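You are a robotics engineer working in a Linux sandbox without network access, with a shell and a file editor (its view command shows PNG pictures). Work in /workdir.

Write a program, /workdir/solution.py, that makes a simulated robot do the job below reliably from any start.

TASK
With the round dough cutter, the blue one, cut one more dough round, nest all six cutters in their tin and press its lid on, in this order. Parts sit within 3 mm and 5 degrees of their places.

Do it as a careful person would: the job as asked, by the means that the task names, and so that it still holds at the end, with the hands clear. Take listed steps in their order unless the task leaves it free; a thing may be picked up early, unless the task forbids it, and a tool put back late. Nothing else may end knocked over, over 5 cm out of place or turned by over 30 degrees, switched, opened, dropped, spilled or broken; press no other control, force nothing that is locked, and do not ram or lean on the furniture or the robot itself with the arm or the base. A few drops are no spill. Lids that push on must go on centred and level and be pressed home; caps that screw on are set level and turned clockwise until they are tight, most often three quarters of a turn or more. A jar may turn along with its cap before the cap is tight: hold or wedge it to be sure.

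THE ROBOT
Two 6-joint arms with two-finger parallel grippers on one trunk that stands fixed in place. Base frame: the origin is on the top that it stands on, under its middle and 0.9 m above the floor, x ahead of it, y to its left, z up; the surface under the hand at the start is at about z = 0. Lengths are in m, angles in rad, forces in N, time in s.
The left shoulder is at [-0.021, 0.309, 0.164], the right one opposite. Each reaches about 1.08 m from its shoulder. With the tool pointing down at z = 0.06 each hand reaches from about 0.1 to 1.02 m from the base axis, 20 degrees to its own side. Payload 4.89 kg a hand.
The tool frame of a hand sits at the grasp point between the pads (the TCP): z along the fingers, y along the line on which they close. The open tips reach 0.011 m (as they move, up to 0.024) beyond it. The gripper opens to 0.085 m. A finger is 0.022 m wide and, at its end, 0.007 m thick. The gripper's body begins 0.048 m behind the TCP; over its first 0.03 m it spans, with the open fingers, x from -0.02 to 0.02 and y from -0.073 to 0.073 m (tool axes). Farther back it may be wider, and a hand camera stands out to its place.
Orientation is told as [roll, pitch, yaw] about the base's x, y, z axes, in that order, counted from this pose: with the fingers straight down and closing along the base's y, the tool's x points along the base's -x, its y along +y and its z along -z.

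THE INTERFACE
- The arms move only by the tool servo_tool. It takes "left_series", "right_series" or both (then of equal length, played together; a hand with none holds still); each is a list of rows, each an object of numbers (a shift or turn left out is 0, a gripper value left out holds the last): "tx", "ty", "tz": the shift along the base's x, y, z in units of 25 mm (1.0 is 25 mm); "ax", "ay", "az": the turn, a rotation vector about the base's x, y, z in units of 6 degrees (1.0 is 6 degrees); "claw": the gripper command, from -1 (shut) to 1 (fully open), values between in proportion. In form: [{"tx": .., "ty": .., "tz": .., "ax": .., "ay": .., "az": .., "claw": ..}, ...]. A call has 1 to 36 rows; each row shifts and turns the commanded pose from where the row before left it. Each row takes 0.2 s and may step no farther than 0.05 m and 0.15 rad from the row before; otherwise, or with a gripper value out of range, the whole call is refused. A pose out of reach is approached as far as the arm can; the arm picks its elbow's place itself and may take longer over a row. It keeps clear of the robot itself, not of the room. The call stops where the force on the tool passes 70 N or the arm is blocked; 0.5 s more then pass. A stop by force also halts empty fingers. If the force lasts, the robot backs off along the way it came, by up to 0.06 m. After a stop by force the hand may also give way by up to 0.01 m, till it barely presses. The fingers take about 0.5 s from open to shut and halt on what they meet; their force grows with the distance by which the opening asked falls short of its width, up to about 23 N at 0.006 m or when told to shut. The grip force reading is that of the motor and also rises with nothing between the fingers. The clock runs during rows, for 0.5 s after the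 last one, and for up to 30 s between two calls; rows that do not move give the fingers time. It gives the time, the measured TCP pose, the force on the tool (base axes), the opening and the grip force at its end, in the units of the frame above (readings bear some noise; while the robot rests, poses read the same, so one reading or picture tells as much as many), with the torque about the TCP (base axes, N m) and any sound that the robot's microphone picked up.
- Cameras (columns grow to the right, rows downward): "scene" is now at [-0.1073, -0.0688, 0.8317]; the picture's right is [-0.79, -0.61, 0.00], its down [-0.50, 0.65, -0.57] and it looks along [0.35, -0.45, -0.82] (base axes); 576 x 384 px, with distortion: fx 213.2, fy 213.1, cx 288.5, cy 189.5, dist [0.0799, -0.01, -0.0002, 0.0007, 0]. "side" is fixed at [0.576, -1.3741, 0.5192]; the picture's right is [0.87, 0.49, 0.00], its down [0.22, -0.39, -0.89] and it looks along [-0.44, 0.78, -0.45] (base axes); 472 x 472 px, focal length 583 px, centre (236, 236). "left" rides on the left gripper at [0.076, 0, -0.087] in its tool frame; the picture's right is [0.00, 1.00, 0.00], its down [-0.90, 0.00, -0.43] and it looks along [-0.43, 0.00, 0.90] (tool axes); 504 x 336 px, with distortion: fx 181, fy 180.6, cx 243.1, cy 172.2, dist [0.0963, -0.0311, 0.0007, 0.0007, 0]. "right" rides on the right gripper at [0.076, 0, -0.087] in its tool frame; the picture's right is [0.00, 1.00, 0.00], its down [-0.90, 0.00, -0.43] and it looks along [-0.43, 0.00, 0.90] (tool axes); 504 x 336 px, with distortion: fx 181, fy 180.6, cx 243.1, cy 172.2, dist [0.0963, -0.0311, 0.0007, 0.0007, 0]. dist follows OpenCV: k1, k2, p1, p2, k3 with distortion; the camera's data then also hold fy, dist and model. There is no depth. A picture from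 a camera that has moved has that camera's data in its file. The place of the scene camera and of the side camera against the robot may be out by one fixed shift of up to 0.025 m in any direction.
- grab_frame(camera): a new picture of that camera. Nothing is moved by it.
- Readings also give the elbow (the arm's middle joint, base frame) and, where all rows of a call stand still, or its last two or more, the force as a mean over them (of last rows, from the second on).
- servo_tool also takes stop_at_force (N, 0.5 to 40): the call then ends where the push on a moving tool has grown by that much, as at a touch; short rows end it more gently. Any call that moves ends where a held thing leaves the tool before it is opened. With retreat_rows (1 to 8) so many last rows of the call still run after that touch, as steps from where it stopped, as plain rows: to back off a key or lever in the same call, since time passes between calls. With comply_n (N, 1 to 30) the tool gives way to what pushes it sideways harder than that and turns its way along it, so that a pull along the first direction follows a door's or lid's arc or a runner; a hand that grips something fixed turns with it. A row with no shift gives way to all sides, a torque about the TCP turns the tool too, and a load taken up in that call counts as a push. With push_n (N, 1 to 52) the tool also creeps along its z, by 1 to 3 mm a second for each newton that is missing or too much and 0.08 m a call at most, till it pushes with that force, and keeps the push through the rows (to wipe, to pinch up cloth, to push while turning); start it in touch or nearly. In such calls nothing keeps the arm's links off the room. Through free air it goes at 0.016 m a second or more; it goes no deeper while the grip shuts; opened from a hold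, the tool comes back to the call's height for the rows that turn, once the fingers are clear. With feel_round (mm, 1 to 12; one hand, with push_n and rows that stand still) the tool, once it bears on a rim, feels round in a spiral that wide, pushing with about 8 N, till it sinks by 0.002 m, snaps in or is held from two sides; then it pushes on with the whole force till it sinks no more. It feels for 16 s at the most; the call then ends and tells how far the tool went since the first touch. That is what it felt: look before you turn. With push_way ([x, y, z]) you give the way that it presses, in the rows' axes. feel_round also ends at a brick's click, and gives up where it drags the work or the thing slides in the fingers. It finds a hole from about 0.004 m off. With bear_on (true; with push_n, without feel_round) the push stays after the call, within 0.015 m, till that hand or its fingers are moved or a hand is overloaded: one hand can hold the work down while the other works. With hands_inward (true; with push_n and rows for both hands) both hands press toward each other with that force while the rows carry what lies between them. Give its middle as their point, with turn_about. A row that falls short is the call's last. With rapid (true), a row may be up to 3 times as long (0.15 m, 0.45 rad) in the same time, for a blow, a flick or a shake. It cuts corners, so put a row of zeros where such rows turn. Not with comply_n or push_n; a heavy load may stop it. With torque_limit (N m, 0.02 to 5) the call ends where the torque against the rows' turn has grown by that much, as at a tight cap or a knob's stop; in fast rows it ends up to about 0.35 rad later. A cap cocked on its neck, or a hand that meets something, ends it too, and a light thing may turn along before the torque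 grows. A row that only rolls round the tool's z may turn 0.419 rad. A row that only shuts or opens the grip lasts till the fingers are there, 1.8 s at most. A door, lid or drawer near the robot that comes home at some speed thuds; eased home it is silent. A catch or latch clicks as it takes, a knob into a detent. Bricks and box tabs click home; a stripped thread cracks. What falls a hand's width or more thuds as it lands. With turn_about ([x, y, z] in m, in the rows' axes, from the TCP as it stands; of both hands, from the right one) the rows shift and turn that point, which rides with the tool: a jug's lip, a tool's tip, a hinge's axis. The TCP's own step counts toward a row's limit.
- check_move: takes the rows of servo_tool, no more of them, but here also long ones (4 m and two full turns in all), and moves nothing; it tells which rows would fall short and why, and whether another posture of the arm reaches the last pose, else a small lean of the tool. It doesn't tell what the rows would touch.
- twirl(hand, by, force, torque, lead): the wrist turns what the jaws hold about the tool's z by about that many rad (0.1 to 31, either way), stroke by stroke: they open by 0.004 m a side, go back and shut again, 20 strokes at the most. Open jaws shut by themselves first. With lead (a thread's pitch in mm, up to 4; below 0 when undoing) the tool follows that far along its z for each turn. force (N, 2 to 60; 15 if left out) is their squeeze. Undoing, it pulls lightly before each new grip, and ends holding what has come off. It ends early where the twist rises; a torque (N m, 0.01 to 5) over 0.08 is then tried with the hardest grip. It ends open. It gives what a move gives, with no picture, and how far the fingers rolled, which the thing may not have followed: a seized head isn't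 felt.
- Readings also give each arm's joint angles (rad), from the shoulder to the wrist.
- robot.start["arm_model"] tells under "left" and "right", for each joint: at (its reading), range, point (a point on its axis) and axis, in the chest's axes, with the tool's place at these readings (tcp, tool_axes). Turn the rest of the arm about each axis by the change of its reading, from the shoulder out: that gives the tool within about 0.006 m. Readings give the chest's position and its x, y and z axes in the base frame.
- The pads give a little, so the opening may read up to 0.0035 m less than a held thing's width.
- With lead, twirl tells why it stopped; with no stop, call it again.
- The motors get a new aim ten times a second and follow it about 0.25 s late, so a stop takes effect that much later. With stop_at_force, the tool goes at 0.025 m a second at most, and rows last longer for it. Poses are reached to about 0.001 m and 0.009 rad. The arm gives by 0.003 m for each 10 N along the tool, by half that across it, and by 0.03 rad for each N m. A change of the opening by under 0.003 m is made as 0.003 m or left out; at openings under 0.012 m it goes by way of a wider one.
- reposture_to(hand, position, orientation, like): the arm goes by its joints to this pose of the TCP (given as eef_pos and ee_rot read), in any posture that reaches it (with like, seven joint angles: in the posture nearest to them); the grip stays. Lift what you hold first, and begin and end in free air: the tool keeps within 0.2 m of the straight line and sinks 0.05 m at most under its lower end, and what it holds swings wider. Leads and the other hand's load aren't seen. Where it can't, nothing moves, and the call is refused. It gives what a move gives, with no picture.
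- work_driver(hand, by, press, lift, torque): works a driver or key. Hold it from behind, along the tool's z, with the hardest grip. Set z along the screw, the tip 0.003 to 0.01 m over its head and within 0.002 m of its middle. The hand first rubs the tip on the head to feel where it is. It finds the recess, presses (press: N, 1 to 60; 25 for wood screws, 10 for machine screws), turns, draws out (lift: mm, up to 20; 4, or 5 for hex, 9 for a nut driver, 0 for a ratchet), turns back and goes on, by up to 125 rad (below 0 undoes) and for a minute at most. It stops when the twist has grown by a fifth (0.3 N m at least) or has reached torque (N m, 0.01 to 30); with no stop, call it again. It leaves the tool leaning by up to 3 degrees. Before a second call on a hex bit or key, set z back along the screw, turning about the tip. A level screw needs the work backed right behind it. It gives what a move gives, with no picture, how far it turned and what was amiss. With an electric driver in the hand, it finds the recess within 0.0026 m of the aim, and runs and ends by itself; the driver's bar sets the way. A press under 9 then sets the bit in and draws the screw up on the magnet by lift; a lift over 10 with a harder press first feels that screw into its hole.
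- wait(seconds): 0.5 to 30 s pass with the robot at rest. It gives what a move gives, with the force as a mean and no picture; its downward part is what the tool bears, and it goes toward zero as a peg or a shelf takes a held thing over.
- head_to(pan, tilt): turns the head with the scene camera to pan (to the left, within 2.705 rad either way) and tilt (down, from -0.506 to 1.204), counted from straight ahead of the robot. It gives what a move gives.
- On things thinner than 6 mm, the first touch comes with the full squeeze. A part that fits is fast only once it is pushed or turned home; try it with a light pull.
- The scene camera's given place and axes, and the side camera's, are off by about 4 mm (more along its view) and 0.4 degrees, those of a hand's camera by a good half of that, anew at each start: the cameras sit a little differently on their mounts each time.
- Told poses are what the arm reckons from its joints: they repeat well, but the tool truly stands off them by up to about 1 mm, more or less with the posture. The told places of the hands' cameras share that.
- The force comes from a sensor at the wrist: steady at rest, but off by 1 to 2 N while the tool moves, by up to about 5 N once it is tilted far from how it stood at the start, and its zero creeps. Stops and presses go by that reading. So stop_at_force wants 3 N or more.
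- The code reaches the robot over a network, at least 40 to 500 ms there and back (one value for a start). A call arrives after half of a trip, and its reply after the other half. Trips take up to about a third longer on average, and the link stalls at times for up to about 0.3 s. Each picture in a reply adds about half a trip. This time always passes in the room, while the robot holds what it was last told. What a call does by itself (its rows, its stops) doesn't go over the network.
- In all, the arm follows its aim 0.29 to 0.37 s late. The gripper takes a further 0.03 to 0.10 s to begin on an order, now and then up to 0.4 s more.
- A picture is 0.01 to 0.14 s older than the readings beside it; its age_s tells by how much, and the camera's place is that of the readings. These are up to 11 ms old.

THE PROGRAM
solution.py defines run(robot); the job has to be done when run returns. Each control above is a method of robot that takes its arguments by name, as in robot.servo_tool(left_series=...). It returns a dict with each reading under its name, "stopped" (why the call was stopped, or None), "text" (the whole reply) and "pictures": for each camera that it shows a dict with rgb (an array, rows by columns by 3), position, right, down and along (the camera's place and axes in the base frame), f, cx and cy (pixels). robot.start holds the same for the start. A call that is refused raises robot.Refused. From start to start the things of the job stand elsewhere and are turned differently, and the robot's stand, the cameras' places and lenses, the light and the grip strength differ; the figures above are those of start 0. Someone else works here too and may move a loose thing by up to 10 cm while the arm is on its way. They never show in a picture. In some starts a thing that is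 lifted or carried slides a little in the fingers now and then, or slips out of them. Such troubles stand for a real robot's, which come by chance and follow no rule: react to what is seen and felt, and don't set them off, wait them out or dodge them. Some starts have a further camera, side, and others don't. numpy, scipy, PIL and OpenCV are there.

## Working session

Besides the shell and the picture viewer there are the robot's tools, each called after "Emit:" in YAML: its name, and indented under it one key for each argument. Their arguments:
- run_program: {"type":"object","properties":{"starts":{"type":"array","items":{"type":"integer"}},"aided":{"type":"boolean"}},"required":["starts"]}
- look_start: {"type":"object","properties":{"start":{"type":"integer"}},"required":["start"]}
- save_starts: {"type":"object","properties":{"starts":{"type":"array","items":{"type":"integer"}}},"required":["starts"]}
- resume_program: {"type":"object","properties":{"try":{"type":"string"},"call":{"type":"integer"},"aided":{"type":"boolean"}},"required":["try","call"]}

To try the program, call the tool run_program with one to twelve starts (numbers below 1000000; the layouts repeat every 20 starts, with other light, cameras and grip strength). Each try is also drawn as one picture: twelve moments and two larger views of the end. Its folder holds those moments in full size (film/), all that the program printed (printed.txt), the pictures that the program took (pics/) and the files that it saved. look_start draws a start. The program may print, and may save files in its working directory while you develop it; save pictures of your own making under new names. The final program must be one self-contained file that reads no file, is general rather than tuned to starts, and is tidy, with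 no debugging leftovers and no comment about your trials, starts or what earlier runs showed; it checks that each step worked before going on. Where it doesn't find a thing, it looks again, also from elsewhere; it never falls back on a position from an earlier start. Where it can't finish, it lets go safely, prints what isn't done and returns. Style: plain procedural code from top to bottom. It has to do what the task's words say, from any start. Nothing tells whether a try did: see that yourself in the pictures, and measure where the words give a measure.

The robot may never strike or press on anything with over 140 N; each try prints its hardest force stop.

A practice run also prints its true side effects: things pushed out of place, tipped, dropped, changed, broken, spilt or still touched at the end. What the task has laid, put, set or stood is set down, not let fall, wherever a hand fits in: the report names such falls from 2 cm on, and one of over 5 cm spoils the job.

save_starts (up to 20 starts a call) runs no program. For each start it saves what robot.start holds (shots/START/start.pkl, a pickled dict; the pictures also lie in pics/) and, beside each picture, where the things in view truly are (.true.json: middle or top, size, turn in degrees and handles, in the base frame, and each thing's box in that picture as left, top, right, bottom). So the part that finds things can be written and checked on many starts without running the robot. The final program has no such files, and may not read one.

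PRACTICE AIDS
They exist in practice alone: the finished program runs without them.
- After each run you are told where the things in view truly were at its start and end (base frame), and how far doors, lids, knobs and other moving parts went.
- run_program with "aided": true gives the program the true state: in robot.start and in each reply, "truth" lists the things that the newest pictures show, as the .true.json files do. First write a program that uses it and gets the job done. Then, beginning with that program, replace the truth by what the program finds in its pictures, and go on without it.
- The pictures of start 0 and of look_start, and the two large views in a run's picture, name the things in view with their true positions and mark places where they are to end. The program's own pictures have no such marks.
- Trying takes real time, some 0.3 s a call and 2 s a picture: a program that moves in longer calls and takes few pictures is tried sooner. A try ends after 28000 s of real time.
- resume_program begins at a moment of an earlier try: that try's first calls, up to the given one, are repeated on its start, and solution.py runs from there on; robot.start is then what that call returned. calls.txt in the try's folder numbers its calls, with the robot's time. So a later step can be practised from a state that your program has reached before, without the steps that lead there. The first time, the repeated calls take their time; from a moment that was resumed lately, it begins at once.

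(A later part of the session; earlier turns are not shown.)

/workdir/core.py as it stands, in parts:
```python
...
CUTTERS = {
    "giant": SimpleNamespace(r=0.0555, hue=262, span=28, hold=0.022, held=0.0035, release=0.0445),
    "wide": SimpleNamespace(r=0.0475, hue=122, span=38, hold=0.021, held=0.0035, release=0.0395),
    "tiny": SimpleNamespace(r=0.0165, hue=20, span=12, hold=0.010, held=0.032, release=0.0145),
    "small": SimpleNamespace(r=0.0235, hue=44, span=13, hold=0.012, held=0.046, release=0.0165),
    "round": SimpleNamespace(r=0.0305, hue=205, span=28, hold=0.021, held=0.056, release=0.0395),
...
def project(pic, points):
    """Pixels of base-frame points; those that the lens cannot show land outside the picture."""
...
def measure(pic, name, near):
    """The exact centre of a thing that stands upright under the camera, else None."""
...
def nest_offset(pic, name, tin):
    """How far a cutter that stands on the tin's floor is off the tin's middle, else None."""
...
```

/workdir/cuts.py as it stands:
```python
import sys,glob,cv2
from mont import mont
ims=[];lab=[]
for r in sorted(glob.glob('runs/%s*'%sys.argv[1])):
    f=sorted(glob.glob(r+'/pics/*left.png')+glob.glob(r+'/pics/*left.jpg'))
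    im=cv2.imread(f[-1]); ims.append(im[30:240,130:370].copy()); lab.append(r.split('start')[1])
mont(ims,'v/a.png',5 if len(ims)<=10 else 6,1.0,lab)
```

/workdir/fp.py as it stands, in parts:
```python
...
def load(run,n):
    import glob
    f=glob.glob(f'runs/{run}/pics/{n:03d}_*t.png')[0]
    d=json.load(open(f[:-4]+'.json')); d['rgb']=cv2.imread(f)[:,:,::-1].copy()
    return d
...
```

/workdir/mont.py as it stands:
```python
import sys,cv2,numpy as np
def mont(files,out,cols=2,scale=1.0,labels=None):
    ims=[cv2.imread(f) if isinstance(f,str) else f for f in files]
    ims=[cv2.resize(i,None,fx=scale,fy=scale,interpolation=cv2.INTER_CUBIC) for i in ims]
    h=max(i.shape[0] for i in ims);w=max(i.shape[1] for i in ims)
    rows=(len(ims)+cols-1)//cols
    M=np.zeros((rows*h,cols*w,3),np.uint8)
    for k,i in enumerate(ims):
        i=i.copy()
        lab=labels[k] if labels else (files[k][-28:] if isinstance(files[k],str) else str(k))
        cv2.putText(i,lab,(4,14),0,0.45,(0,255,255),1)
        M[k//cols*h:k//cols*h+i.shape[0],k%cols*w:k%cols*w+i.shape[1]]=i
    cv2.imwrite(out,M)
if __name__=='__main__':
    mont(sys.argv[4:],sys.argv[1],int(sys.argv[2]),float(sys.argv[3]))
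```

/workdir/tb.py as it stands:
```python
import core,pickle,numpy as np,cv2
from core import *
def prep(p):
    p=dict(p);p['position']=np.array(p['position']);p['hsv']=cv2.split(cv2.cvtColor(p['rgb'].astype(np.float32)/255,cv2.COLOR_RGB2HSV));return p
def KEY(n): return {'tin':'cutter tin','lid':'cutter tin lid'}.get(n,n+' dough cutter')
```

View /workdir/v/a.png

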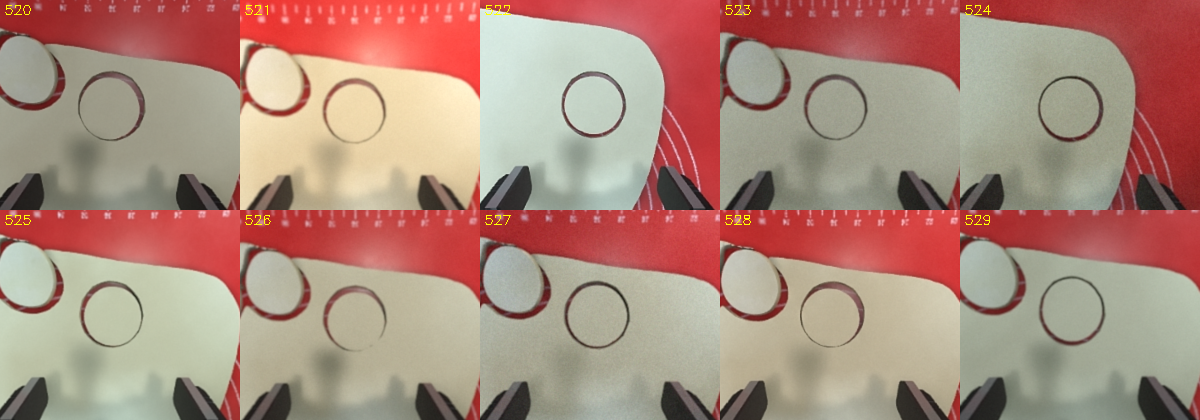

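Emit:
run_program:
  starts: [530,531,532,533,534,535,536,537,538,539]

```text
start 530: the program ran to its end; ended at 279 s after 200 calls; force stops 0; side effects: none; picture: runs/078_start530/film.png
truly, at the start (base frame, m): round dough cutter middle [0.302, -0.232, 0.025], turned -83.0 degrees; dough sheet middle [0.389, -0.266, 0.004]; cutter tin middle [0.182, -0.683, 0.022], turned -88.0 degrees; giant dough cutter middle [-0.012, -0.727, 0.017], turned 80.0 degrees; wide dough cutter middle [0.162, -0.815, 0.017], turned -90.0 degrees; large dough cutter middle [0.271, -0.867, 0.017], turned -39.0 degrees; small dough cutter middle [0.286, -0.761, 0.017], turned -62.0 degrees; tiny dough cutter middle [0.35, -0.681, 0.017], turned 23.0 degrees; cutter tin lid middle [0.016, -0.992, 0.019], turned -175.0 degrees; serving plate middle [0.45, -0.83, 0.01], turned -90.0 degrees; mug middle [0.51, -0.985, 0.048], turned -150.0 degrees; kitchen scale middle [0.32, -1.07, 0.009], turned -90.0 degrees; kitchen scale tare button middle [0.234, -1.125, 0.019], slid to -0.0 (shut 0.0, open 0.002); measuring jug middle [0.64, -0.815, 0.073], turned -120.0 degrees; kettle switch middle [0.606, -1.032, 0.038], turned to -0.0 degrees (shut 0.0, open 14.0); sponge middle [0.515, -1.12, 0.016]
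truly, at the end (base frame, m): round dough cutter middle [0.183, -0.685, 0.021], turned -162.0 degrees; dough sheet middle [0.389, -0.266, 0.005]; cutter tin middle [0.183, -0.684, 0.022], turned -88.0 degrees; giant dough cutter middle [0.182, -0.685, 0.021], turned 117.0 degrees; wide dough cutter middle [0.183, -0.684, 0.021], turned -79.0 degrees; large dough cutter middle [0.183, -0.684, 0.021], turned -40.0 degrees; small dough cutter middle [0.181, -0.685, 0.021], turned -70.0 degrees; tiny dough cutter middle [0.183, -0.683, 0.021], turned 0.0 degrees; cutter tin lid middle [0.183, -0.684, 0.053], turned -146.0 degrees; rolling pin middle [0.43, 0.19, 0.028], turned 2.0 degrees; serving plate middle [0.45, -0.83, 0.01], turned -90.0 degrees; dough round middle [0.284, -0.364, 0.005]; dough scrap middle [0.252, -0.345, 0.004]; dough round middle [0.274, -0.304, 0.006]; artificial mandarin plant middle [0.568, -0.518, 0.119], turned -40.0 degrees
truly, parts that move: kitchen scale tare button slides from 0 (shut) to 2 (open) mm: -0 at the start, -0 to -0 on the way, -0 at the end; kettle switch turns from 0 (shut) to 14 (open) degrees: -0 at the start, -0 to -0 on the way, -0 at the end; pan cupboard door turns from 0 (shut) to 108 (open) degrees: 0 at the start, 0 to 0 on the way, 0 at the end
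Done: a round is cut, the six cutters are nested and the lid is on.

start 531: the program ran to its end; ended at 255 s after 169 calls; force stops 0; side effects: none; picture: runs/078_start531/film.png
truly, at the start (base frame, m): round dough cutter middle [0.302, -0.232, 0.025], turned -83.0 degrees; dough sheet middle [0.389, -0.266, 0.004]; cutter tin middle [0.188, -0.675, 0.022], turned -90.0 degrees; giant dough cutter middle [0.035, -0.784, 0.017], turned -79.0 degrees; wide dough cutter middle [0.162, -0.815, 0.017], turned -90.0 degrees; large dough cutter middle [0.282, -0.816, 0.017], turned 121.0 degrees; small dough cutter middle [0.31, -0.703, 0.017], turned -179.0 degrees; tiny dough cutter middle [0.346, -0.634, 0.017], turned 3.0 degrees; cutter tin lid middle [0.096, -1.07, 0.019], turned -43.0 degrees; serving plate middle [0.45, -0.83, 0.01], turned -90.0 degrees; mug middle [0.51, -0.985, 0.048], turned -150.0 degrees; kitchen scale middle [0.32, -1.07, 0.009], turned -90.0 degrees; kitchen scale tare button middle [0.234, -1.125, 0.019], slid to -0.0 (shut 0.0, open 0.002); measuring jug middle [0.64, -0.815, 0.073], turned -120.0 degrees; kettle switch middle [0.606, -1.032, 0.038], turned to -0.0 degrees (shut 0.0, open 14.0); sponge middle [0.515, -1.12, 0.016]
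truly, at the end (base frame, m): round dough cutter middle [0.187, -0.677, 0.021], turned -160.0 degrees; dough sheet middle [0.389, -0.266, 0.005]; cutter tin middle [0.188, -0.676, 0.022], turned -90.0 degrees; giant dough cutter middle [0.187, -0.676, 0.021], turned -48.0 degrees; wide dough cutter middle [0.186, -0.677, 0.021], turned -76.0 degrees; large dough cutter middle [0.187, -0.676, 0.021], turned 123.0 degrees; small dough cutter middle [0.188, -0.675, 0.021], turned 166.0 degrees; tiny dough cutter middle [0.188, -0.675, 0.021], turned -24.0 degrees; cutter tin lid middle [0.188, -0.676, 0.053], turned -20.0 degrees; rolling pin middle [0.43, 0.19, 0.028], turned 2.0 degrees; serving plate middle [0.45, -0.83, 0.01], turned -90.0 degrees; dough round middle [0.284, -0.364, 0.005]; dough scrap middle [0.252, -0.345, 0.004]; dough round middle [0.274, -0.304, 0.006]; artificial mandarin plant middle [0.569, -0.517, 0.119], turned -40.0 degrees
truly, parts that move: kitchen scale tare button slides from 0 (shut) to 2 (open) mm: -0 at the start, -0 to -0 on the way, -0 at the end; kettle switch turns from 0 (shut) to 14 (open) degrees: -0 at the start, -0 to -0 on the way, -0 at the end
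Done: a round is cut, the six cutters are nested and the lid is on.

start 532: the program ran to its end; ended at 331 s after 207 calls; force stops 0; side effects: none; picture: runs/078_start532/film.png
truly, at the start (base frame, m): round dough cutter middle [0.302, -0.182, 0.025], turned -83.0 degrees; dough sheet middle [0.389, -0.216, 0.004]; cutter tin middle [0.184, -0.627, 0.022], turned -87.0 degrees; giant dough cutter middle [0.024, -0.712, 0.017], turned 156.0 degrees; wide dough cutter middle [0.173, -0.764, 0.017], turned -91.0 degrees; large dough cutter middle [0.171, -0.874, 0.017], turned -178.0 degrees; small dough cutter middle [0.312, -0.653, 0.017], turned -92.0 degrees; tiny dough cutter middle [0.279, -0.811, 0.017], turned 171.0 degrees; cutter tin lid middle [0.008, -0.928, 0.019], turned 30.0 degrees; artificial mandarin plant middle [0.568, -0.468, 0.119], turned -40.0 degrees; measuring jug middle [0.64, -0.765, 0.073], turned -120.0 degrees; silicone baking mat middle [0.45, -0.2, 0.0], its own corners [[0.199, 0.15, 0.0], [0.198, -0.55, 0.0], [0.701, -0.55, 0.0], [0.702, 0.15, 0.0]], 99% lying open; serving plate middle [0.45, -0.78, 0.01], turned -90.0 degrees; utensil crock middle [0.815, -0.62, 0.08], turned -90.0 degrees; rolling pin middle [0.43, 0.24, 0.028], turned 2.0 degrees; dough round middle [0.274, -0.254, 0.006]
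truly, at the end (base frame, m): round dough cutter middle [0.185, -0.63, 0.021], turned -56.0 degrees; dough sheet middle [0.389, -0.216, 0.005]; cutter tin middle [0.185, -0.63, 0.022], turned -87.0 degrees; giant dough cutter middle [0.184, -0.629, 0.021], turned -166.0 degrees; wide dough cutter middle [0.185, -0.63, 0.021], turned -109.0 degrees; large dough cutter middle [0.184, -0.63, 0.021], turned -69.0 degrees; small dough cutter middle [0.185, -0.63, 0.021], turned -19.0 degrees; tiny dough cutter middle [0.184, -0.63, 0.021], turned -97.0 degrees; cutter tin lid middle [0.185, -0.63, 0.053], turned 149.0 degrees; rolling pin middle [0.43, 0.24, 0.028], turned 2.0 degrees; serving plate middle [0.45, -0.78, 0.01], turned -90.0 degrees; dough round middle [0.284, -0.314, 0.005]; dough scrap middle [0.252, -0.295, 0.004]; silicone baking mat middle [0.45, -0.2, 0.0], its own corners [[0.199, 0.15, 0.0], [0.198, -0.55, 0.0], [0.701, -0.55, 0.0], [0.702, 0.15, 0.0]], 99% lying open; dough round middle [0.274, -0.254, 0.006]; artificial mandarin plant middle [0.568, -0.468, 0.119], turned -40.0 degrees
truly, parts that move: kitchen scale tare button slides from 0 (shut) to 2 (open) mm: -0 at the start, -0 to -0 on the way, -0 at the end; pan cupboard door turns from 0 (shut) to 108 (open) degrees: 0 at the start, 0 to 0 on the way, 0 at the end
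Done: a round is cut, the six cutters are nested and the lid is on.

start 533: the program ran to its end; ended at 386 s after 207 calls; force stops 0; side effects: none; picture: runs/078_start533/film.png
truly, at the start (base frame, m): round dough cutter middle [0.302, -0.132, 0.025], turned -83.0 degrees; dough sheet middle [0.389, -0.166, 0.004]; cutter tin middle [0.19, -0.589, 0.022], turned -92.0 degrees; giant dough cutter middle [0.016, -0.633, 0.017], turned 125.0 degrees; wide dough cutter middle [0.162, -0.715, 0.017], turned -90.0 degrees; large dough cutter middle [0.277, -0.749, 0.017], turned -20.0 degrees; small dough cutter middle [0.353, -0.586, 0.017], turned 76.0 degrees; tiny dough cutter middle [0.163, -0.858, 0.017], turned -52.0 degrees; cutter tin lid middle [0.008, -0.914, 0.019], turned 177.0 degrees; kitchen scale middle [0.32, -0.97, 0.009], turned -90.0 degrees; mug middle [0.51, -0.885, 0.048], turned -150.0 degrees; silicone baking mat middle [0.45, -0.15, 0.0], its own corners [[0.199, 0.2, 0.0], [0.199, -0.5, 0.0], [0.702, -0.5, 0.0], [0.702, 0.2, 0.0]], 99% lying open; kitchen scale tare button middle [0.234, -1.025, 0.019], slid to -0.0 (shut 0.0, open 0.002); sponge middle [0.515, -1.02, 0.016]; serving plate middle [0.45, -0.73, 0.01], turned -90.0 degrees; kettle lid middle [0.715, -0.917, 0.215], turned to -0.0 degrees (shut 0.0, open 82.0)
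truly, at the end (base frame, m): round dough cutter middle [0.191, -0.59, 0.021], turned -55.0 degrees; dough sheet middle [0.393, -0.164, 0.005]; cutter tin middle [0.19, -0.59, 0.022], turned -92.0 degrees; giant dough cutter middle [0.191, -0.59, 0.021], turned 174.0 degrees; wide dough cutter middle [0.19, -0.589, 0.021], turned -74.0 degrees; large dough cutter middle [0.191, -0.59, 0.021], turned 75.0 degrees; small dough cutter middle [0.191, -0.591, 0.021], turned 143.0 degrees; tiny dough cutter middle [0.19, -0.59, 0.021], turned 62.0 degrees; cutter tin lid middle [0.19, -0.59, 0.053], turned -49.0 degrees; serving plate middle [0.45, -0.73, 0.01], turned -90.0 degrees; rolling pin middle [0.43, 0.29, 0.028], turned 2.0 degrees; silicone baking mat middle [0.452, -0.149, 0.0], its own corners [[0.201, 0.197, 0.0], [0.198, -0.494, 0.0], [0.701, -0.5, 0.0], [0.702, 0.2, 0.0]], 99% lying open; dough round middle [0.288, -0.26, 0.005]; dough round middle [0.279, -0.2, 0.006]; dough scrap middle [0.258, -0.241, 0.004]; kitchen scale middle [0.32, -0.97, 0.009], turned -90.0 degrees
truly, parts that move: kitchen scale tare button slides from 0 (shut) to 2 (open) mm: -0 at the start, -0 to -0 on the way, -0 at the end; kettle lid turns from 0 (shut) to 82 (open) degrees: -0 at the start, -0 to -0 on the way, -0 at the end; pan cupboard door turns from 0 (shut) to 108 (open) degrees: 0 at the start, 0 to 0 on the way, 0 at the end
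Done: a round is cut, the six cutters are nested and the lid is on.

start 534: the program ran to its end; ended at 299 s after 175 calls; force stops 0; side effects: none; picture: runs/078_start534/film.png
truly, at the start (base frame, m): round dough cutter middle [0.302, -0.282, 0.025], turned -83.0 degrees; dough sheet middle [0.389, -0.316, 0.004]; cutter tin middle [0.188, -0.725, 0.022], turned -90.0 degrees; giant dough cutter middle [0.03, -0.716, 0.017], turned -117.0 degrees; wide dough cutter middle [0.162, -0.865, 0.017], turned -90.0 degrees; large dough cutter middle [0.29, -0.908, 0.017], turned -9.0 degrees; small dough cutter middle [0.294, -0.813, 0.017], turned -58.0 degrees; tiny dough cutter middle [0.3, -0.695, 0.017], turned -66.0 degrees; cutter tin lid middle [0.05, -1.031, 0.019], turned -80.0 degrees; serving plate middle [0.45, -0.88, 0.01], turned -90.0 degrees; mug middle [0.51, -1.035, 0.048], turned -150.0 degrees; rolling pin middle [0.43, 0.14, 0.028], turned 2.0 degrees; kitchen scale middle [0.32, -1.12, 0.009], turned -90.0 degrees; measuring jug middle [0.64, -0.865, 0.073], turned -120.0 degrees; silicone baking mat middle [0.45, -0.3, 0.0], its own corners [[0.199, 0.05, 0.0], [0.199, -0.65, 0.0], [0.702, -0.65, 0.0], [0.702, 0.05, 0.0]], 99% lying open; kitchen scale tare button middle [0.234, -1.175, 0.019], slid to -0.0 (shut 0.0, open 0.002)
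truly, at the end (base frame, m): round dough cutter middle [0.188, -0.726, 0.021], turned -162.0 degrees; dough sheet middle [0.389, -0.316, 0.005]; cutter tin middle [0.189, -0.725, 0.022], turned -90.0 degrees; giant dough cutter middle [0.188, -0.726, 0.021], turned -89.0 degrees; wide dough cutter middle [0.188, -0.725, 0.021], turned -81.0 degrees; large dough cutter middle [0.188, -0.726, 0.021], turned -13.0 degrees; small dough cutter middle [0.188, -0.724, 0.021], turned -66.0 degrees; tiny dough cutter middle [0.188, -0.725, 0.021], turned -85.0 degrees; cutter tin lid middle [0.189, -0.725, 0.053], turned -56.0 degrees; rolling pin middle [0.43, 0.14, 0.028], turned 2.0 degrees; serving plate middle [0.45, -0.88, 0.01], turned -90.0 degrees; dough round middle [0.284, -0.414, 0.005]; dough scrap middle [0.252, -0.395, 0.004]; dough round middle [0.274, -0.354, 0.006]; artificial mandarin plant middle [0.569, -0.567, 0.119], turned -40.0 degrees
truly, parts that move: kitchen scale tare button slides from 0 (shut) to 2 (open) mm: -0 at the start, -0 to -0 on the way, -0 at the end; pan cupboard door turns from 0 (shut) to 108 (open) degrees: 0 at the start, 0 to 0 on the way, 0 at the end
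Done: a round is cut, the six cutters are nested and the lid is on.

start 535: the program ran to its end; ended at 331 s after 208 calls; force stops 0; side effects: none; picture: runs/078_start535/film.png
truly, at the start (base frame, m): round dough cutter middle [0.281, -0.374, 0.018], turned -163.0 degrees; dough sheet middle [0.389, -0.166, 0.004]; cutter tin middle [0.192, -0.582, 0.022], turned -87.0 degrees; giant dough cutter middle [0.004, -0.654, 0.017], turned -160.0 degrees; wide dough cutter middle [0.167, -0.718, 0.017], turned -97.0 degrees; large dough cutter middle [0.289, -0.777, 0.017], turned 88.0 degrees; small dough cutter middle [0.306, -0.595, 0.017], turned -5.0 degrees; tiny dough cutter middle [0.365, -0.578, 0.017], turned -169.0 degrees; cutter tin lid middle [0.045, -0.893, 0.019], turned 133.0 degrees; kitchen scale tare button middle [0.234, -1.025, 0.019], slid to -0.0 (shut 0.0, open 0.002); kitchen scale middle [0.32, -0.97, 0.009], turned -90.0 degrees; silicone baking mat middle [0.45, -0.15, 0.0], its own corners [[0.199, 0.2, 0.0], [0.198, -0.5, 0.0], [0.701, -0.5, 0.0], [0.702, 0.2, 0.0]], 99% lying open; mug middle [0.51, -0.885, 0.048], turned -150.0 degrees; artificial mandarin plant middle [0.568, -0.418, 0.119], turned -40.0 degrees; serving plate middle [0.45, -0.73, 0.01], turned -90.0 degrees; dough round middle [0.274, -0.204, 0.006]
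truly, at the end (base frame, m): round dough cutter middle [0.193, -0.584, 0.021], turned -145.0 degrees; dough sheet middle [0.386, -0.166, 0.005]; cutter tin middle [0.193, -0.584, 0.022], turned -87.0 degrees; giant dough cutter middle [0.192, -0.584, 0.021], turned -110.0 degrees; wide dough cutter middle [0.192, -0.584, 0.021], turned -76.0 degrees; large dough cutter middle [0.193, -0.585, 0.021], turned -176.0 degrees; small dough cutter middle [0.192, -0.585, 0.021], turned 100.0 degrees; tiny dough cutter middle [0.192, -0.584, 0.021], turned -72.0 degrees; cutter tin lid middle [0.193, -0.584, 0.053], turned -96.0 degrees; serving plate middle [0.45, -0.73, 0.01], turned -90.0 degrees; rolling pin middle [0.43, 0.29, 0.028], turned 2.0 degrees; dough round middle [0.282, -0.264, 0.005]; silicone baking mat middle [0.448, -0.15, 0.0], its own corners [[0.195, 0.199, 0.0], [0.198, -0.5, 0.0], [0.701, -0.498, 0.0], [0.698, 0.198, 0.0]], 100% lying open; dough scrap middle [0.251, -0.246, 0.004]; dough round middle [0.272, -0.205, 0.006]; artificial mandarin plant middle [0.568, -0.417, 0.119], turned -40.0 degrees
truly, parts that move: kitchen scale tare button slides from 0 (shut) to 2 (open) mm: -0 at the start, -0 to -0 on the way, -0 at the end
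Done: a round is cut, the six cutters are nested and the lid is on.

start 536: the program ran to its end; ended at 247 s after 178 calls; force stops 0; side effects: none; picture: runs/078_start536/film.png
truly, at the start (base frame, m): round dough cutter middle [0.306, -0.23, 0.025], turned -87.0 degrees; dough sheet middle [0.389, -0.266, 0.004]; cutter tin middle [0.188, -0.675, 0.022], turned -90.0 degrees; giant dough cutter middle [0.021, -0.757, 0.017], turned 53.0 degrees; wide dough cutter middle [0.162, -0.815, 0.017], turned -90.0 degrees; large dough cutter middle [0.28, -0.898, 0.017], turned 176.0 degrees; small dough cutter middle [0.278, -0.745, 0.017], turned -80.0 degrees; tiny dough cutter middle [0.291, -0.649, 0.017], turned 127.0 degrees; cutter tin lid middle [0.091, -0.983, 0.019], turned -65.0 degrees; serving plate middle [0.45, -0.83, 0.01], turned -90.0 degrees; mug middle [0.51, -0.985, 0.048], turned -150.0 degrees; kitchen scale middle [0.32, -1.07, 0.009], turned -90.0 degrees; silicone baking mat middle [0.45, -0.25, 0.0], its own corners [[0.199, 0.1, 0.0], [0.198, -0.6, 0.0], [0.701, -0.6, 0.0], [0.702, 0.1, 0.0]], 99% lying open; kitchen scale tare button middle [0.234, -1.125, 0.019], slid to -0.0 (shut 0.0, open 0.002); measuring jug middle [0.64, -0.815, 0.073], turned -120.0 degrees; kettle switch middle [0.606, -1.032, 0.038], turned to -0.0 degrees (shut 0.0, open 14.0)
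truly, at the end (base frame, m): round dough cutter middle [0.188, -0.676, 0.021], turned -163.0 degrees; dough sheet middle [0.389, -0.266, 0.005]; cutter tin middle [0.189, -0.675, 0.022], turned -90.0 degrees; giant dough cutter middle [0.189, -0.674, 0.021], turned 86.0 degrees; wide dough cutter middle [0.19, -0.674, 0.021], turned -79.0 degrees; large dough cutter middle [0.189, -0.674, 0.021], turned 178.0 degrees; small dough cutter middle [0.189, -0.675, 0.021], turned -57.0 degrees; tiny dough cutter middle [0.19, -0.674, 0.021], turned 109.0 degrees; cutter tin lid middle [0.189, -0.675, 0.053], turned -37.0 degrees; rolling pin middle [0.43, 0.19, 0.028], turned 2.0 degrees; serving plate middle [0.45, -0.83, 0.01], turned -90.0 degrees; dough round middle [0.284, -0.364, 0.005]; dough scrap middle [0.252, -0.345, 0.004]; dough round middle [0.274, -0.304, 0.006]; artificial mandarin plant middle [0.568, -0.518, 0.119], turned -40.0 degrees
truly, parts that move: kitchen scale tare button slides from 0 (shut) to 2 (open) mm: -0 at the start, -0 to -0 on the way, -0 at the end; kettle switch turns from 0 (shut) to 14 (open) degrees: -0 at the start, -0 to -0 on the way, -0 at the end
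Done: a round is cut, the six cutters are nested and the lid is on.

start 537: the program ran to its end; ended at 301 s after 198 calls; force stops 0; side effects: none; picture: runs/078_start537/film.png
truly, at the start (base frame, m): round dough cutter middle [0.302, -0.232, 0.025], turned -83.0 degrees; dough sheet middle [0.389, -0.266, 0.004]; cutter tin middle [0.184, -0.673, 0.022], turned -91.0 degrees; giant dough cutter middle [0.018, -0.776, 0.017], turned -68.0 degrees; wide dough cutter middle [0.175, -0.851, 0.017], turned -72.0 degrees; large dough cutter middle [0.289, -0.921, 0.017], turned 1.0 degrees; small dough cutter middle [0.294, -0.79, 0.017], turned -68.0 degrees; tiny dough cutter middle [0.308, -0.636, 0.017], turned 122.0 degrees; cutter tin lid middle [0.104, -1.014, 0.019], turned -174.0 degrees; serving plate middle [0.45, -0.83, 0.01], turned -90.0 degrees; mug middle [0.51, -0.985, 0.048], turned -150.0 degrees; kitchen scale middle [0.32, -1.07, 0.009], turned -90.0 degrees; measuring jug middle [0.64, -0.815, 0.073], turned -120.0 degrees; rolling pin middle [0.43, 0.19, 0.028], turned 2.0 degrees; kitchen scale tare button middle [0.234, -1.125, 0.019], slid to -0.0 (shut 0.0, open 0.002); oil dish middle [0.79, 0.04, 0.023], turned -90.0 degrees
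truly, at the end (base frame, m): round dough cutter middle [0.184, -0.673, 0.021], turned -161.0 degrees; dough sheet middle [0.389, -0.265, 0.005]; cutter tin middle [0.184, -0.673, 0.022], turned -91.0 degrees; giant dough cutter middle [0.183, -0.673, 0.021], turned -34.0 degrees; wide dough cutter middle [0.184, -0.673, 0.021], turned -60.0 degrees; large dough cutter middle [0.185, -0.674, 0.021], turned 3.0 degrees; small dough cutter middle [0.183, -0.672, 0.021], turned -74.0 degrees; tiny dough cutter middle [0.184, -0.672, 0.021], turned 98.0 degrees; cutter tin lid middle [0.184, -0.673, 0.053], turned -152.0 degrees; rolling pin middle [0.43, 0.19, 0.028], turned 2.0 degrees; serving plate middle [0.45, -0.83, 0.01], turned -90.0 degrees; dough round middle [0.284, -0.364, 0.005]; dough scrap middle [0.253, -0.345, 0.004]; dough round middle [0.274, -0.304, 0.006]; artificial mandarin plant middle [0.568, -0.517, 0.119], turned -40.0 degrees
truly, parts that move: kitchen scale tare button slides from 0 (shut) to 2 (open) mm: -0 at the start, -0 to -0 on the way, -0 at the end
Done: a round is cut, the six cutters are nested and the lid is on.

start 538: the program ran to its end; ended at 405 s after 207 calls; force stops 0; side effects: none; picture: runs/078_start538/film.png
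truly, at the start (base frame, m): round dough cutter middle [0.216, -0.239, 0.018], turned 2.0 degrees; dough sheet middle [0.389, -0.266, 0.004]; cutter tin middle [0.188, -0.675, 0.022], turned -90.0 degrees; giant dough cutter middle [0.001, -0.66, 0.017], turned -75.0 degrees; wide dough cutter middle [0.162, -0.815, 0.017], turned -90.0 degrees; large dough cutter middle [0.275, -0.886, 0.017], turned -32.0 degrees; small dough cutter middle [0.256, -0.769, 0.017], turned -63.0 degrees; tiny dough cutter middle [0.337, -0.642, 0.017], turned 127.0 degrees; cutter tin lid middle [0.022, -0.93, 0.019], turned -102.0 degrees; serving plate middle [0.45, -0.83, 0.01], turned -90.0 degrees; mug middle [0.51, -0.985, 0.048], turned -150.0 degrees; kitchen scale middle [0.32, -1.07, 0.009], turned -90.0 degrees; silicone baking mat middle [0.45, -0.25, 0.0], its own corners [[0.199, 0.1, 0.0], [0.199, -0.6, 0.0], [0.702, -0.6, 0.0], [0.702, 0.1, 0.0]], 99% lying open; rolling pin middle [0.43, 0.19, 0.028], turned 2.0 degrees; kitchen scale tare button middle [0.234, -1.125, 0.019], slid to -0.0 (shut 0.0, open 0.002); measuring jug middle [0.64, -0.815, 0.073], turned -120.0 degrees
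truly, at the end (base frame, m): round dough cutter middle [0.188, -0.676, 0.021], turned -55.0 degrees; dough sheet middle [0.389, -0.265, 0.005]; cutter tin middle [0.188, -0.676, 0.022], turned -90.0 degrees; giant dough cutter middle [0.189, -0.676, 0.021], turned -34.0 degrees; wide dough cutter middle [0.187, -0.677, 0.021], turned -80.0 degrees; large dough cutter middle [0.188, -0.676, 0.021], turned -29.0 degrees; small dough cutter middle [0.188, -0.675, 0.021], turned -36.0 degrees; tiny dough cutter middle [0.187, -0.676, 0.021], turned 103.0 degrees; cutter tin lid middle [0.188, -0.676, 0.053], turned -71.0 degrees; rolling pin middle [0.43, 0.19, 0.028], turned 2.0 degrees; serving plate middle [0.45, -0.83, 0.01], turned -90.0 degrees; dough round middle [0.284, -0.364, 0.005]; dough scrap middle [0.252, -0.345, 0.004]; dough round middle [0.274, -0.304, 0.006]; artificial mandarin plant middle [0.569, -0.517, 0.119], turned -40.0 degrees
truly, parts that move: kitchen scale tare button slides from 0 (shut) to 2 (open) mm: -0 at the start, -0 to -0 on the way, -0 at the end; pan cupboard door turns from 0 (shut) to 108 (open) degrees: 0 at the start, 0 to 0 on the way, 0 at the end
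Done: a round is cut, the six cutters are nested and the lid is on.

start 539: the program ran to its end; ended at 289 s after 212 calls; force stops 0; side effects: none; picture: runs/078_start539/film.png
truly, at the start (base frame, m): round dough cutter middle [0.302, -0.232, 0.025], turned -83.0 degrees; dough sheet middle [0.389, -0.266, 0.004]; cutter tin middle [0.188, -0.675, 0.022], turned -90.0 degrees; giant dough cutter middle [-0.017, -0.832, 0.017], turned -4.0 degrees; wide dough cutter middle [0.166, -0.813, 0.017], turned -92.0 degrees; large dough cutter middle [0.275, -0.91, 0.017], turned 178.0 degrees; small dough cutter middle [0.284, -0.739, 0.017], turned -59.0 degrees; tiny dough cutter middle [0.333, -0.637, 0.017], turned -141.0 degrees; cutter tin lid middle [0.108, -0.992, 0.019], turned -72.0 degrees; serving plate middle [0.45, -0.83, 0.01], turned -90.0 degrees; mug middle [0.51, -0.985, 0.048], turned -150.0 degrees; kitchen scale middle [0.32, -1.07, 0.009], turned -90.0 degrees; rolling pin middle [0.43, 0.19, 0.028], turned 2.0 degrees; silicone baking mat middle [0.45, -0.25, 0.0], its own corners [[0.199, 0.1, 0.0], [0.198, -0.6, 0.0], [0.701, -0.6, 0.0], [0.702, 0.1, 0.0]], 99% lying open; kettle lid middle [0.715, -1.017, 0.215], turned to -0.0 degrees (shut 0.0, open 82.0); measuring jug middle [0.64, -0.815, 0.073], turned -120.0 degrees
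truly, at the end (base frame, m): round dough cutter middle [0.189, -0.677, 0.021], turned -160.0 degrees; dough sheet middle [0.389, -0.266, 0.005]; cutter tin middle [0.187, -0.678, 0.022], turned -90.0 degrees; giant dough cutter middle [0.188, -0.678, 0.021], turned 30.0 degrees; wide dough cutter middle [0.189, -0.678, 0.021], turned -81.0 degrees; large dough cutter middle [0.188, -0.677, 0.021], turned -177.0 degrees; small dough cutter middle [0.189, -0.677, 0.021], turned -38.0 degrees; tiny dough cutter middle [0.189, -0.677, 0.021], turned -165.0 degrees; cutter tin lid middle [0.187, -0.678, 0.053], turned -54.0 degrees; rolling pin middle [0.43, 0.19, 0.028], turned 2.0 degrees; serving plate middle [0.45, -0.83, 0.01], turned -90.0 degrees; dough round middle [0.284, -0.364, 0.005]; dough scrap middle [0.252, -0.345, 0.004]; dough round middle [0.274, -0.304, 0.006]; artificial mandarin plant middle [0.568, -0.518, 0.119], turned -40.0 degrees
truly, parts that move: kettle lid turns from 0 (shut) to 82 (open) degrees: -0 at the start, -0 to -0 on the way, -0 at the end; kitchen scale tare button slides from 0 (shut) to 2 (open) mm: -0 at the start, -0 to -0 on the way, -0 at the end; pan cupboard door turns from 0 (shut) to 108 (open) degrees: 0 at the start, 0 to 0 on the way, 0 at the end
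A thing slipped out of the right hand.
Done: a round is cut, the six cutters are nested and the lid is on.
```

```bash
cd /workdir && grep -c slipped runs/078*/printed.txt; python3 cuts.py 078; md5sum solution.py runs/078_start539/solution.py
```

```text
runs/078_start530/printed.txt:0
runs/078_start531/printed.txt:0
runs/078_start532/printed.txt:0
runs/078_start533/printed.txt:0
runs/078_start534/printed.txt:0
runs/078_start535/printed.txt:0
runs/078_start536/printed.txt:0
runs/078_start537/printed.txt:0
runs/078_start538/printed.txt:0
runs/078_start539/printed.txt:1
97b472c0dd4977641d5cf7cae6e12b05  solution.py
97b472c0dd4977641d5cf7cae6e12b05  runs/078_start539/solution.py
```

View /workdir/v/a.png

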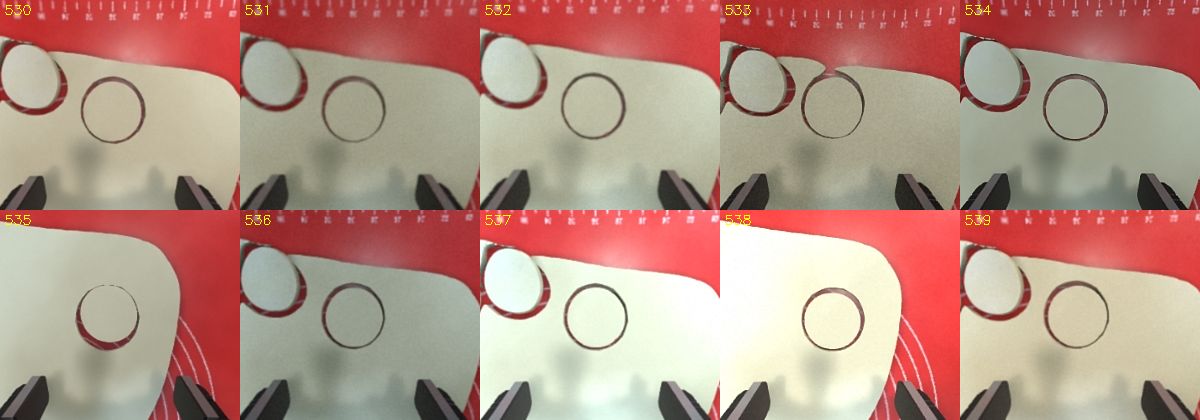

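View /workdir/runs/078_start539/film.png

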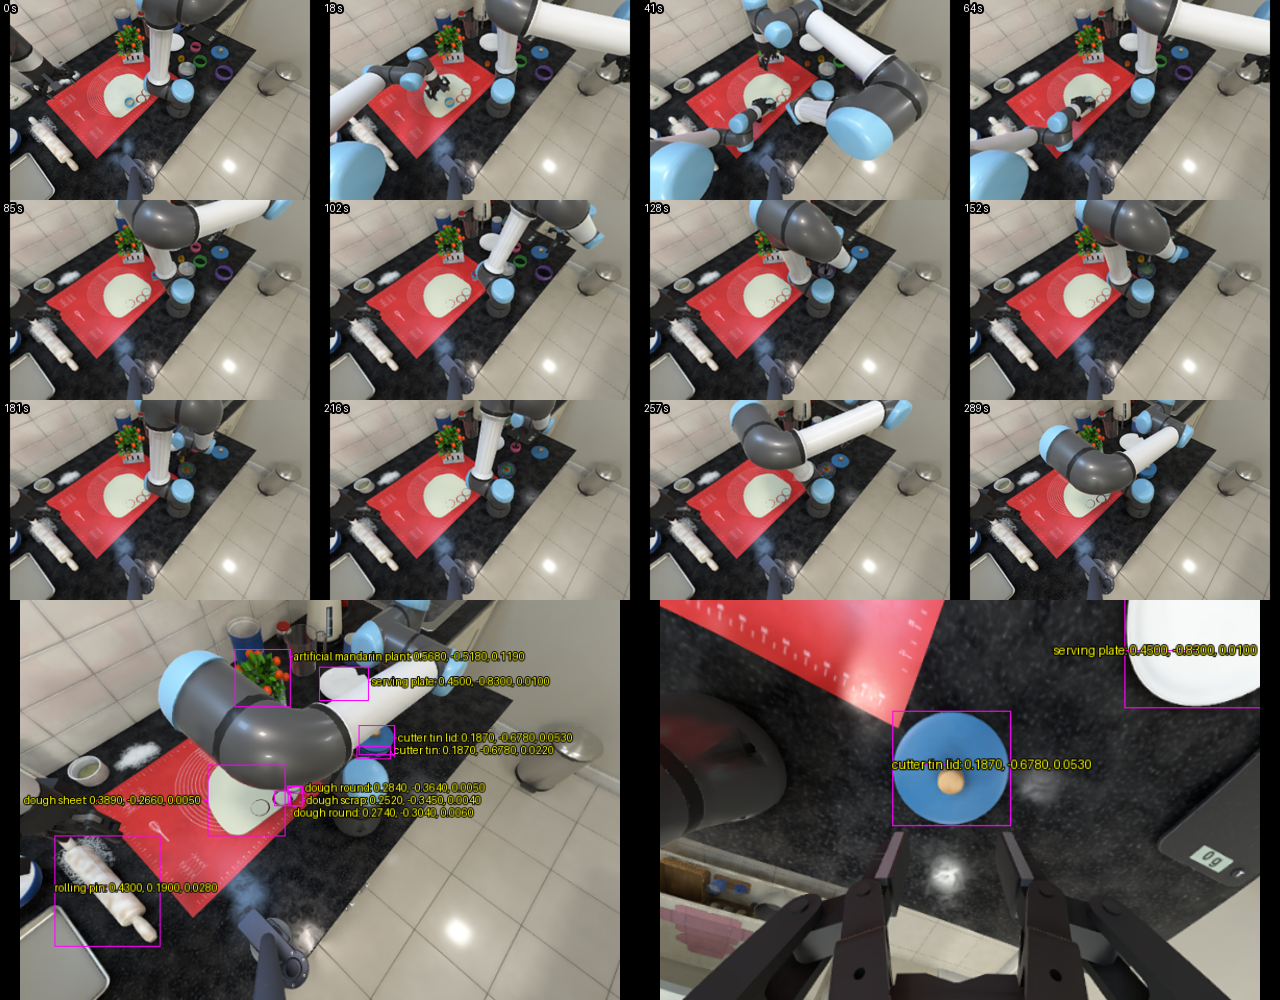

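```bash
cd /workdir && ls runs/078_start539; python3 - <<'E'
import glob,json,cv2,numpy as np
from tb import *
from mont import mont
ims=[]
f=sorted(glob.glob('runs/078_start533/pics/*left.png'))[-1]
ims.append(cv2.resize(cv2.imread(f)[70:200,180:310],(520,520),interpolation=cv2.INTER_CUBIC))
F=sorted(glob.glob('runs/078_start539/pics/*right.png'))
tin=np.array([0.188,-0.677]); last=None
for f in F:
    d=json.load(open(f[:-4]+'.json'))
    if np.linalg.norm(np.array(d['position'][:2])-tin)<0.012 and d['position'][2]<0.2: last=(f,d)
f,d=last; d['rgb']=cv2.imread(f)[:,:,::-1].copy(); pic=prep(d)
t=measure(pic,'tin',tin); print(f,t)
for n in CUTTERS:
    o=nest_offset(pic,n,t); print(n,None if o is None else (o*1e3).round(1))
u,v=project(pic,np.array([*t,0.04])).astype(int)
ims.append(cv2.resize(cv2.imread(f)[max(0,v-110):v+110,u-110:u+110],(520,520),interpolation=cv2.INTER_CUBIC))
cv2.imwrite('v/a.png',np.hstack(ims))
E
```

```text
calls.txt
film
film.png
pics
printed.txt
solution.py
runs/078_start539/pics/219_right.png [ 0.18991041 -0.67785319]
giant [ 0.1 -0.8]
wide [ 1.1 -0.8]
tiny [0.8 0.1]
small [0.6 0. ]
round [0.7 0.1]
large [-0.3 -0.1]
```

View /workdir/v/a.png

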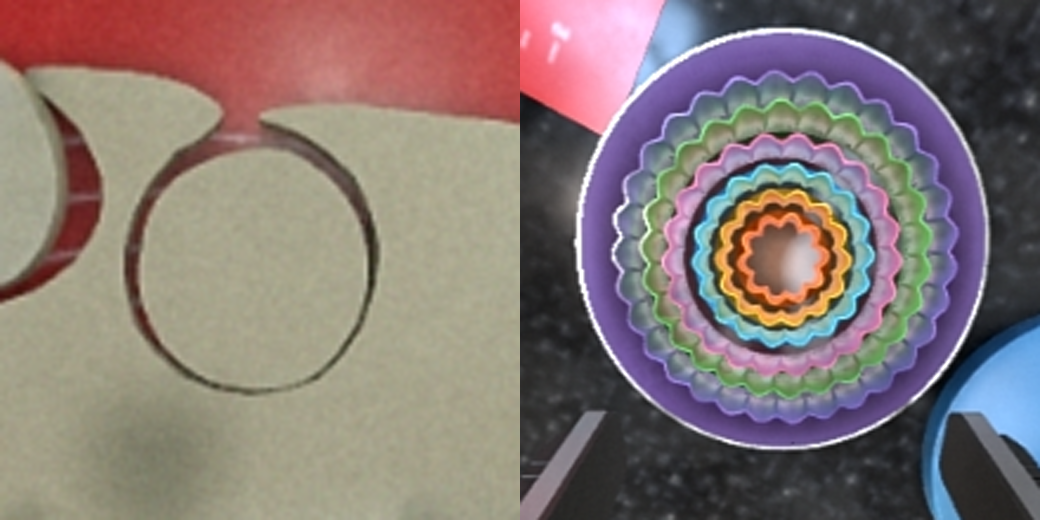

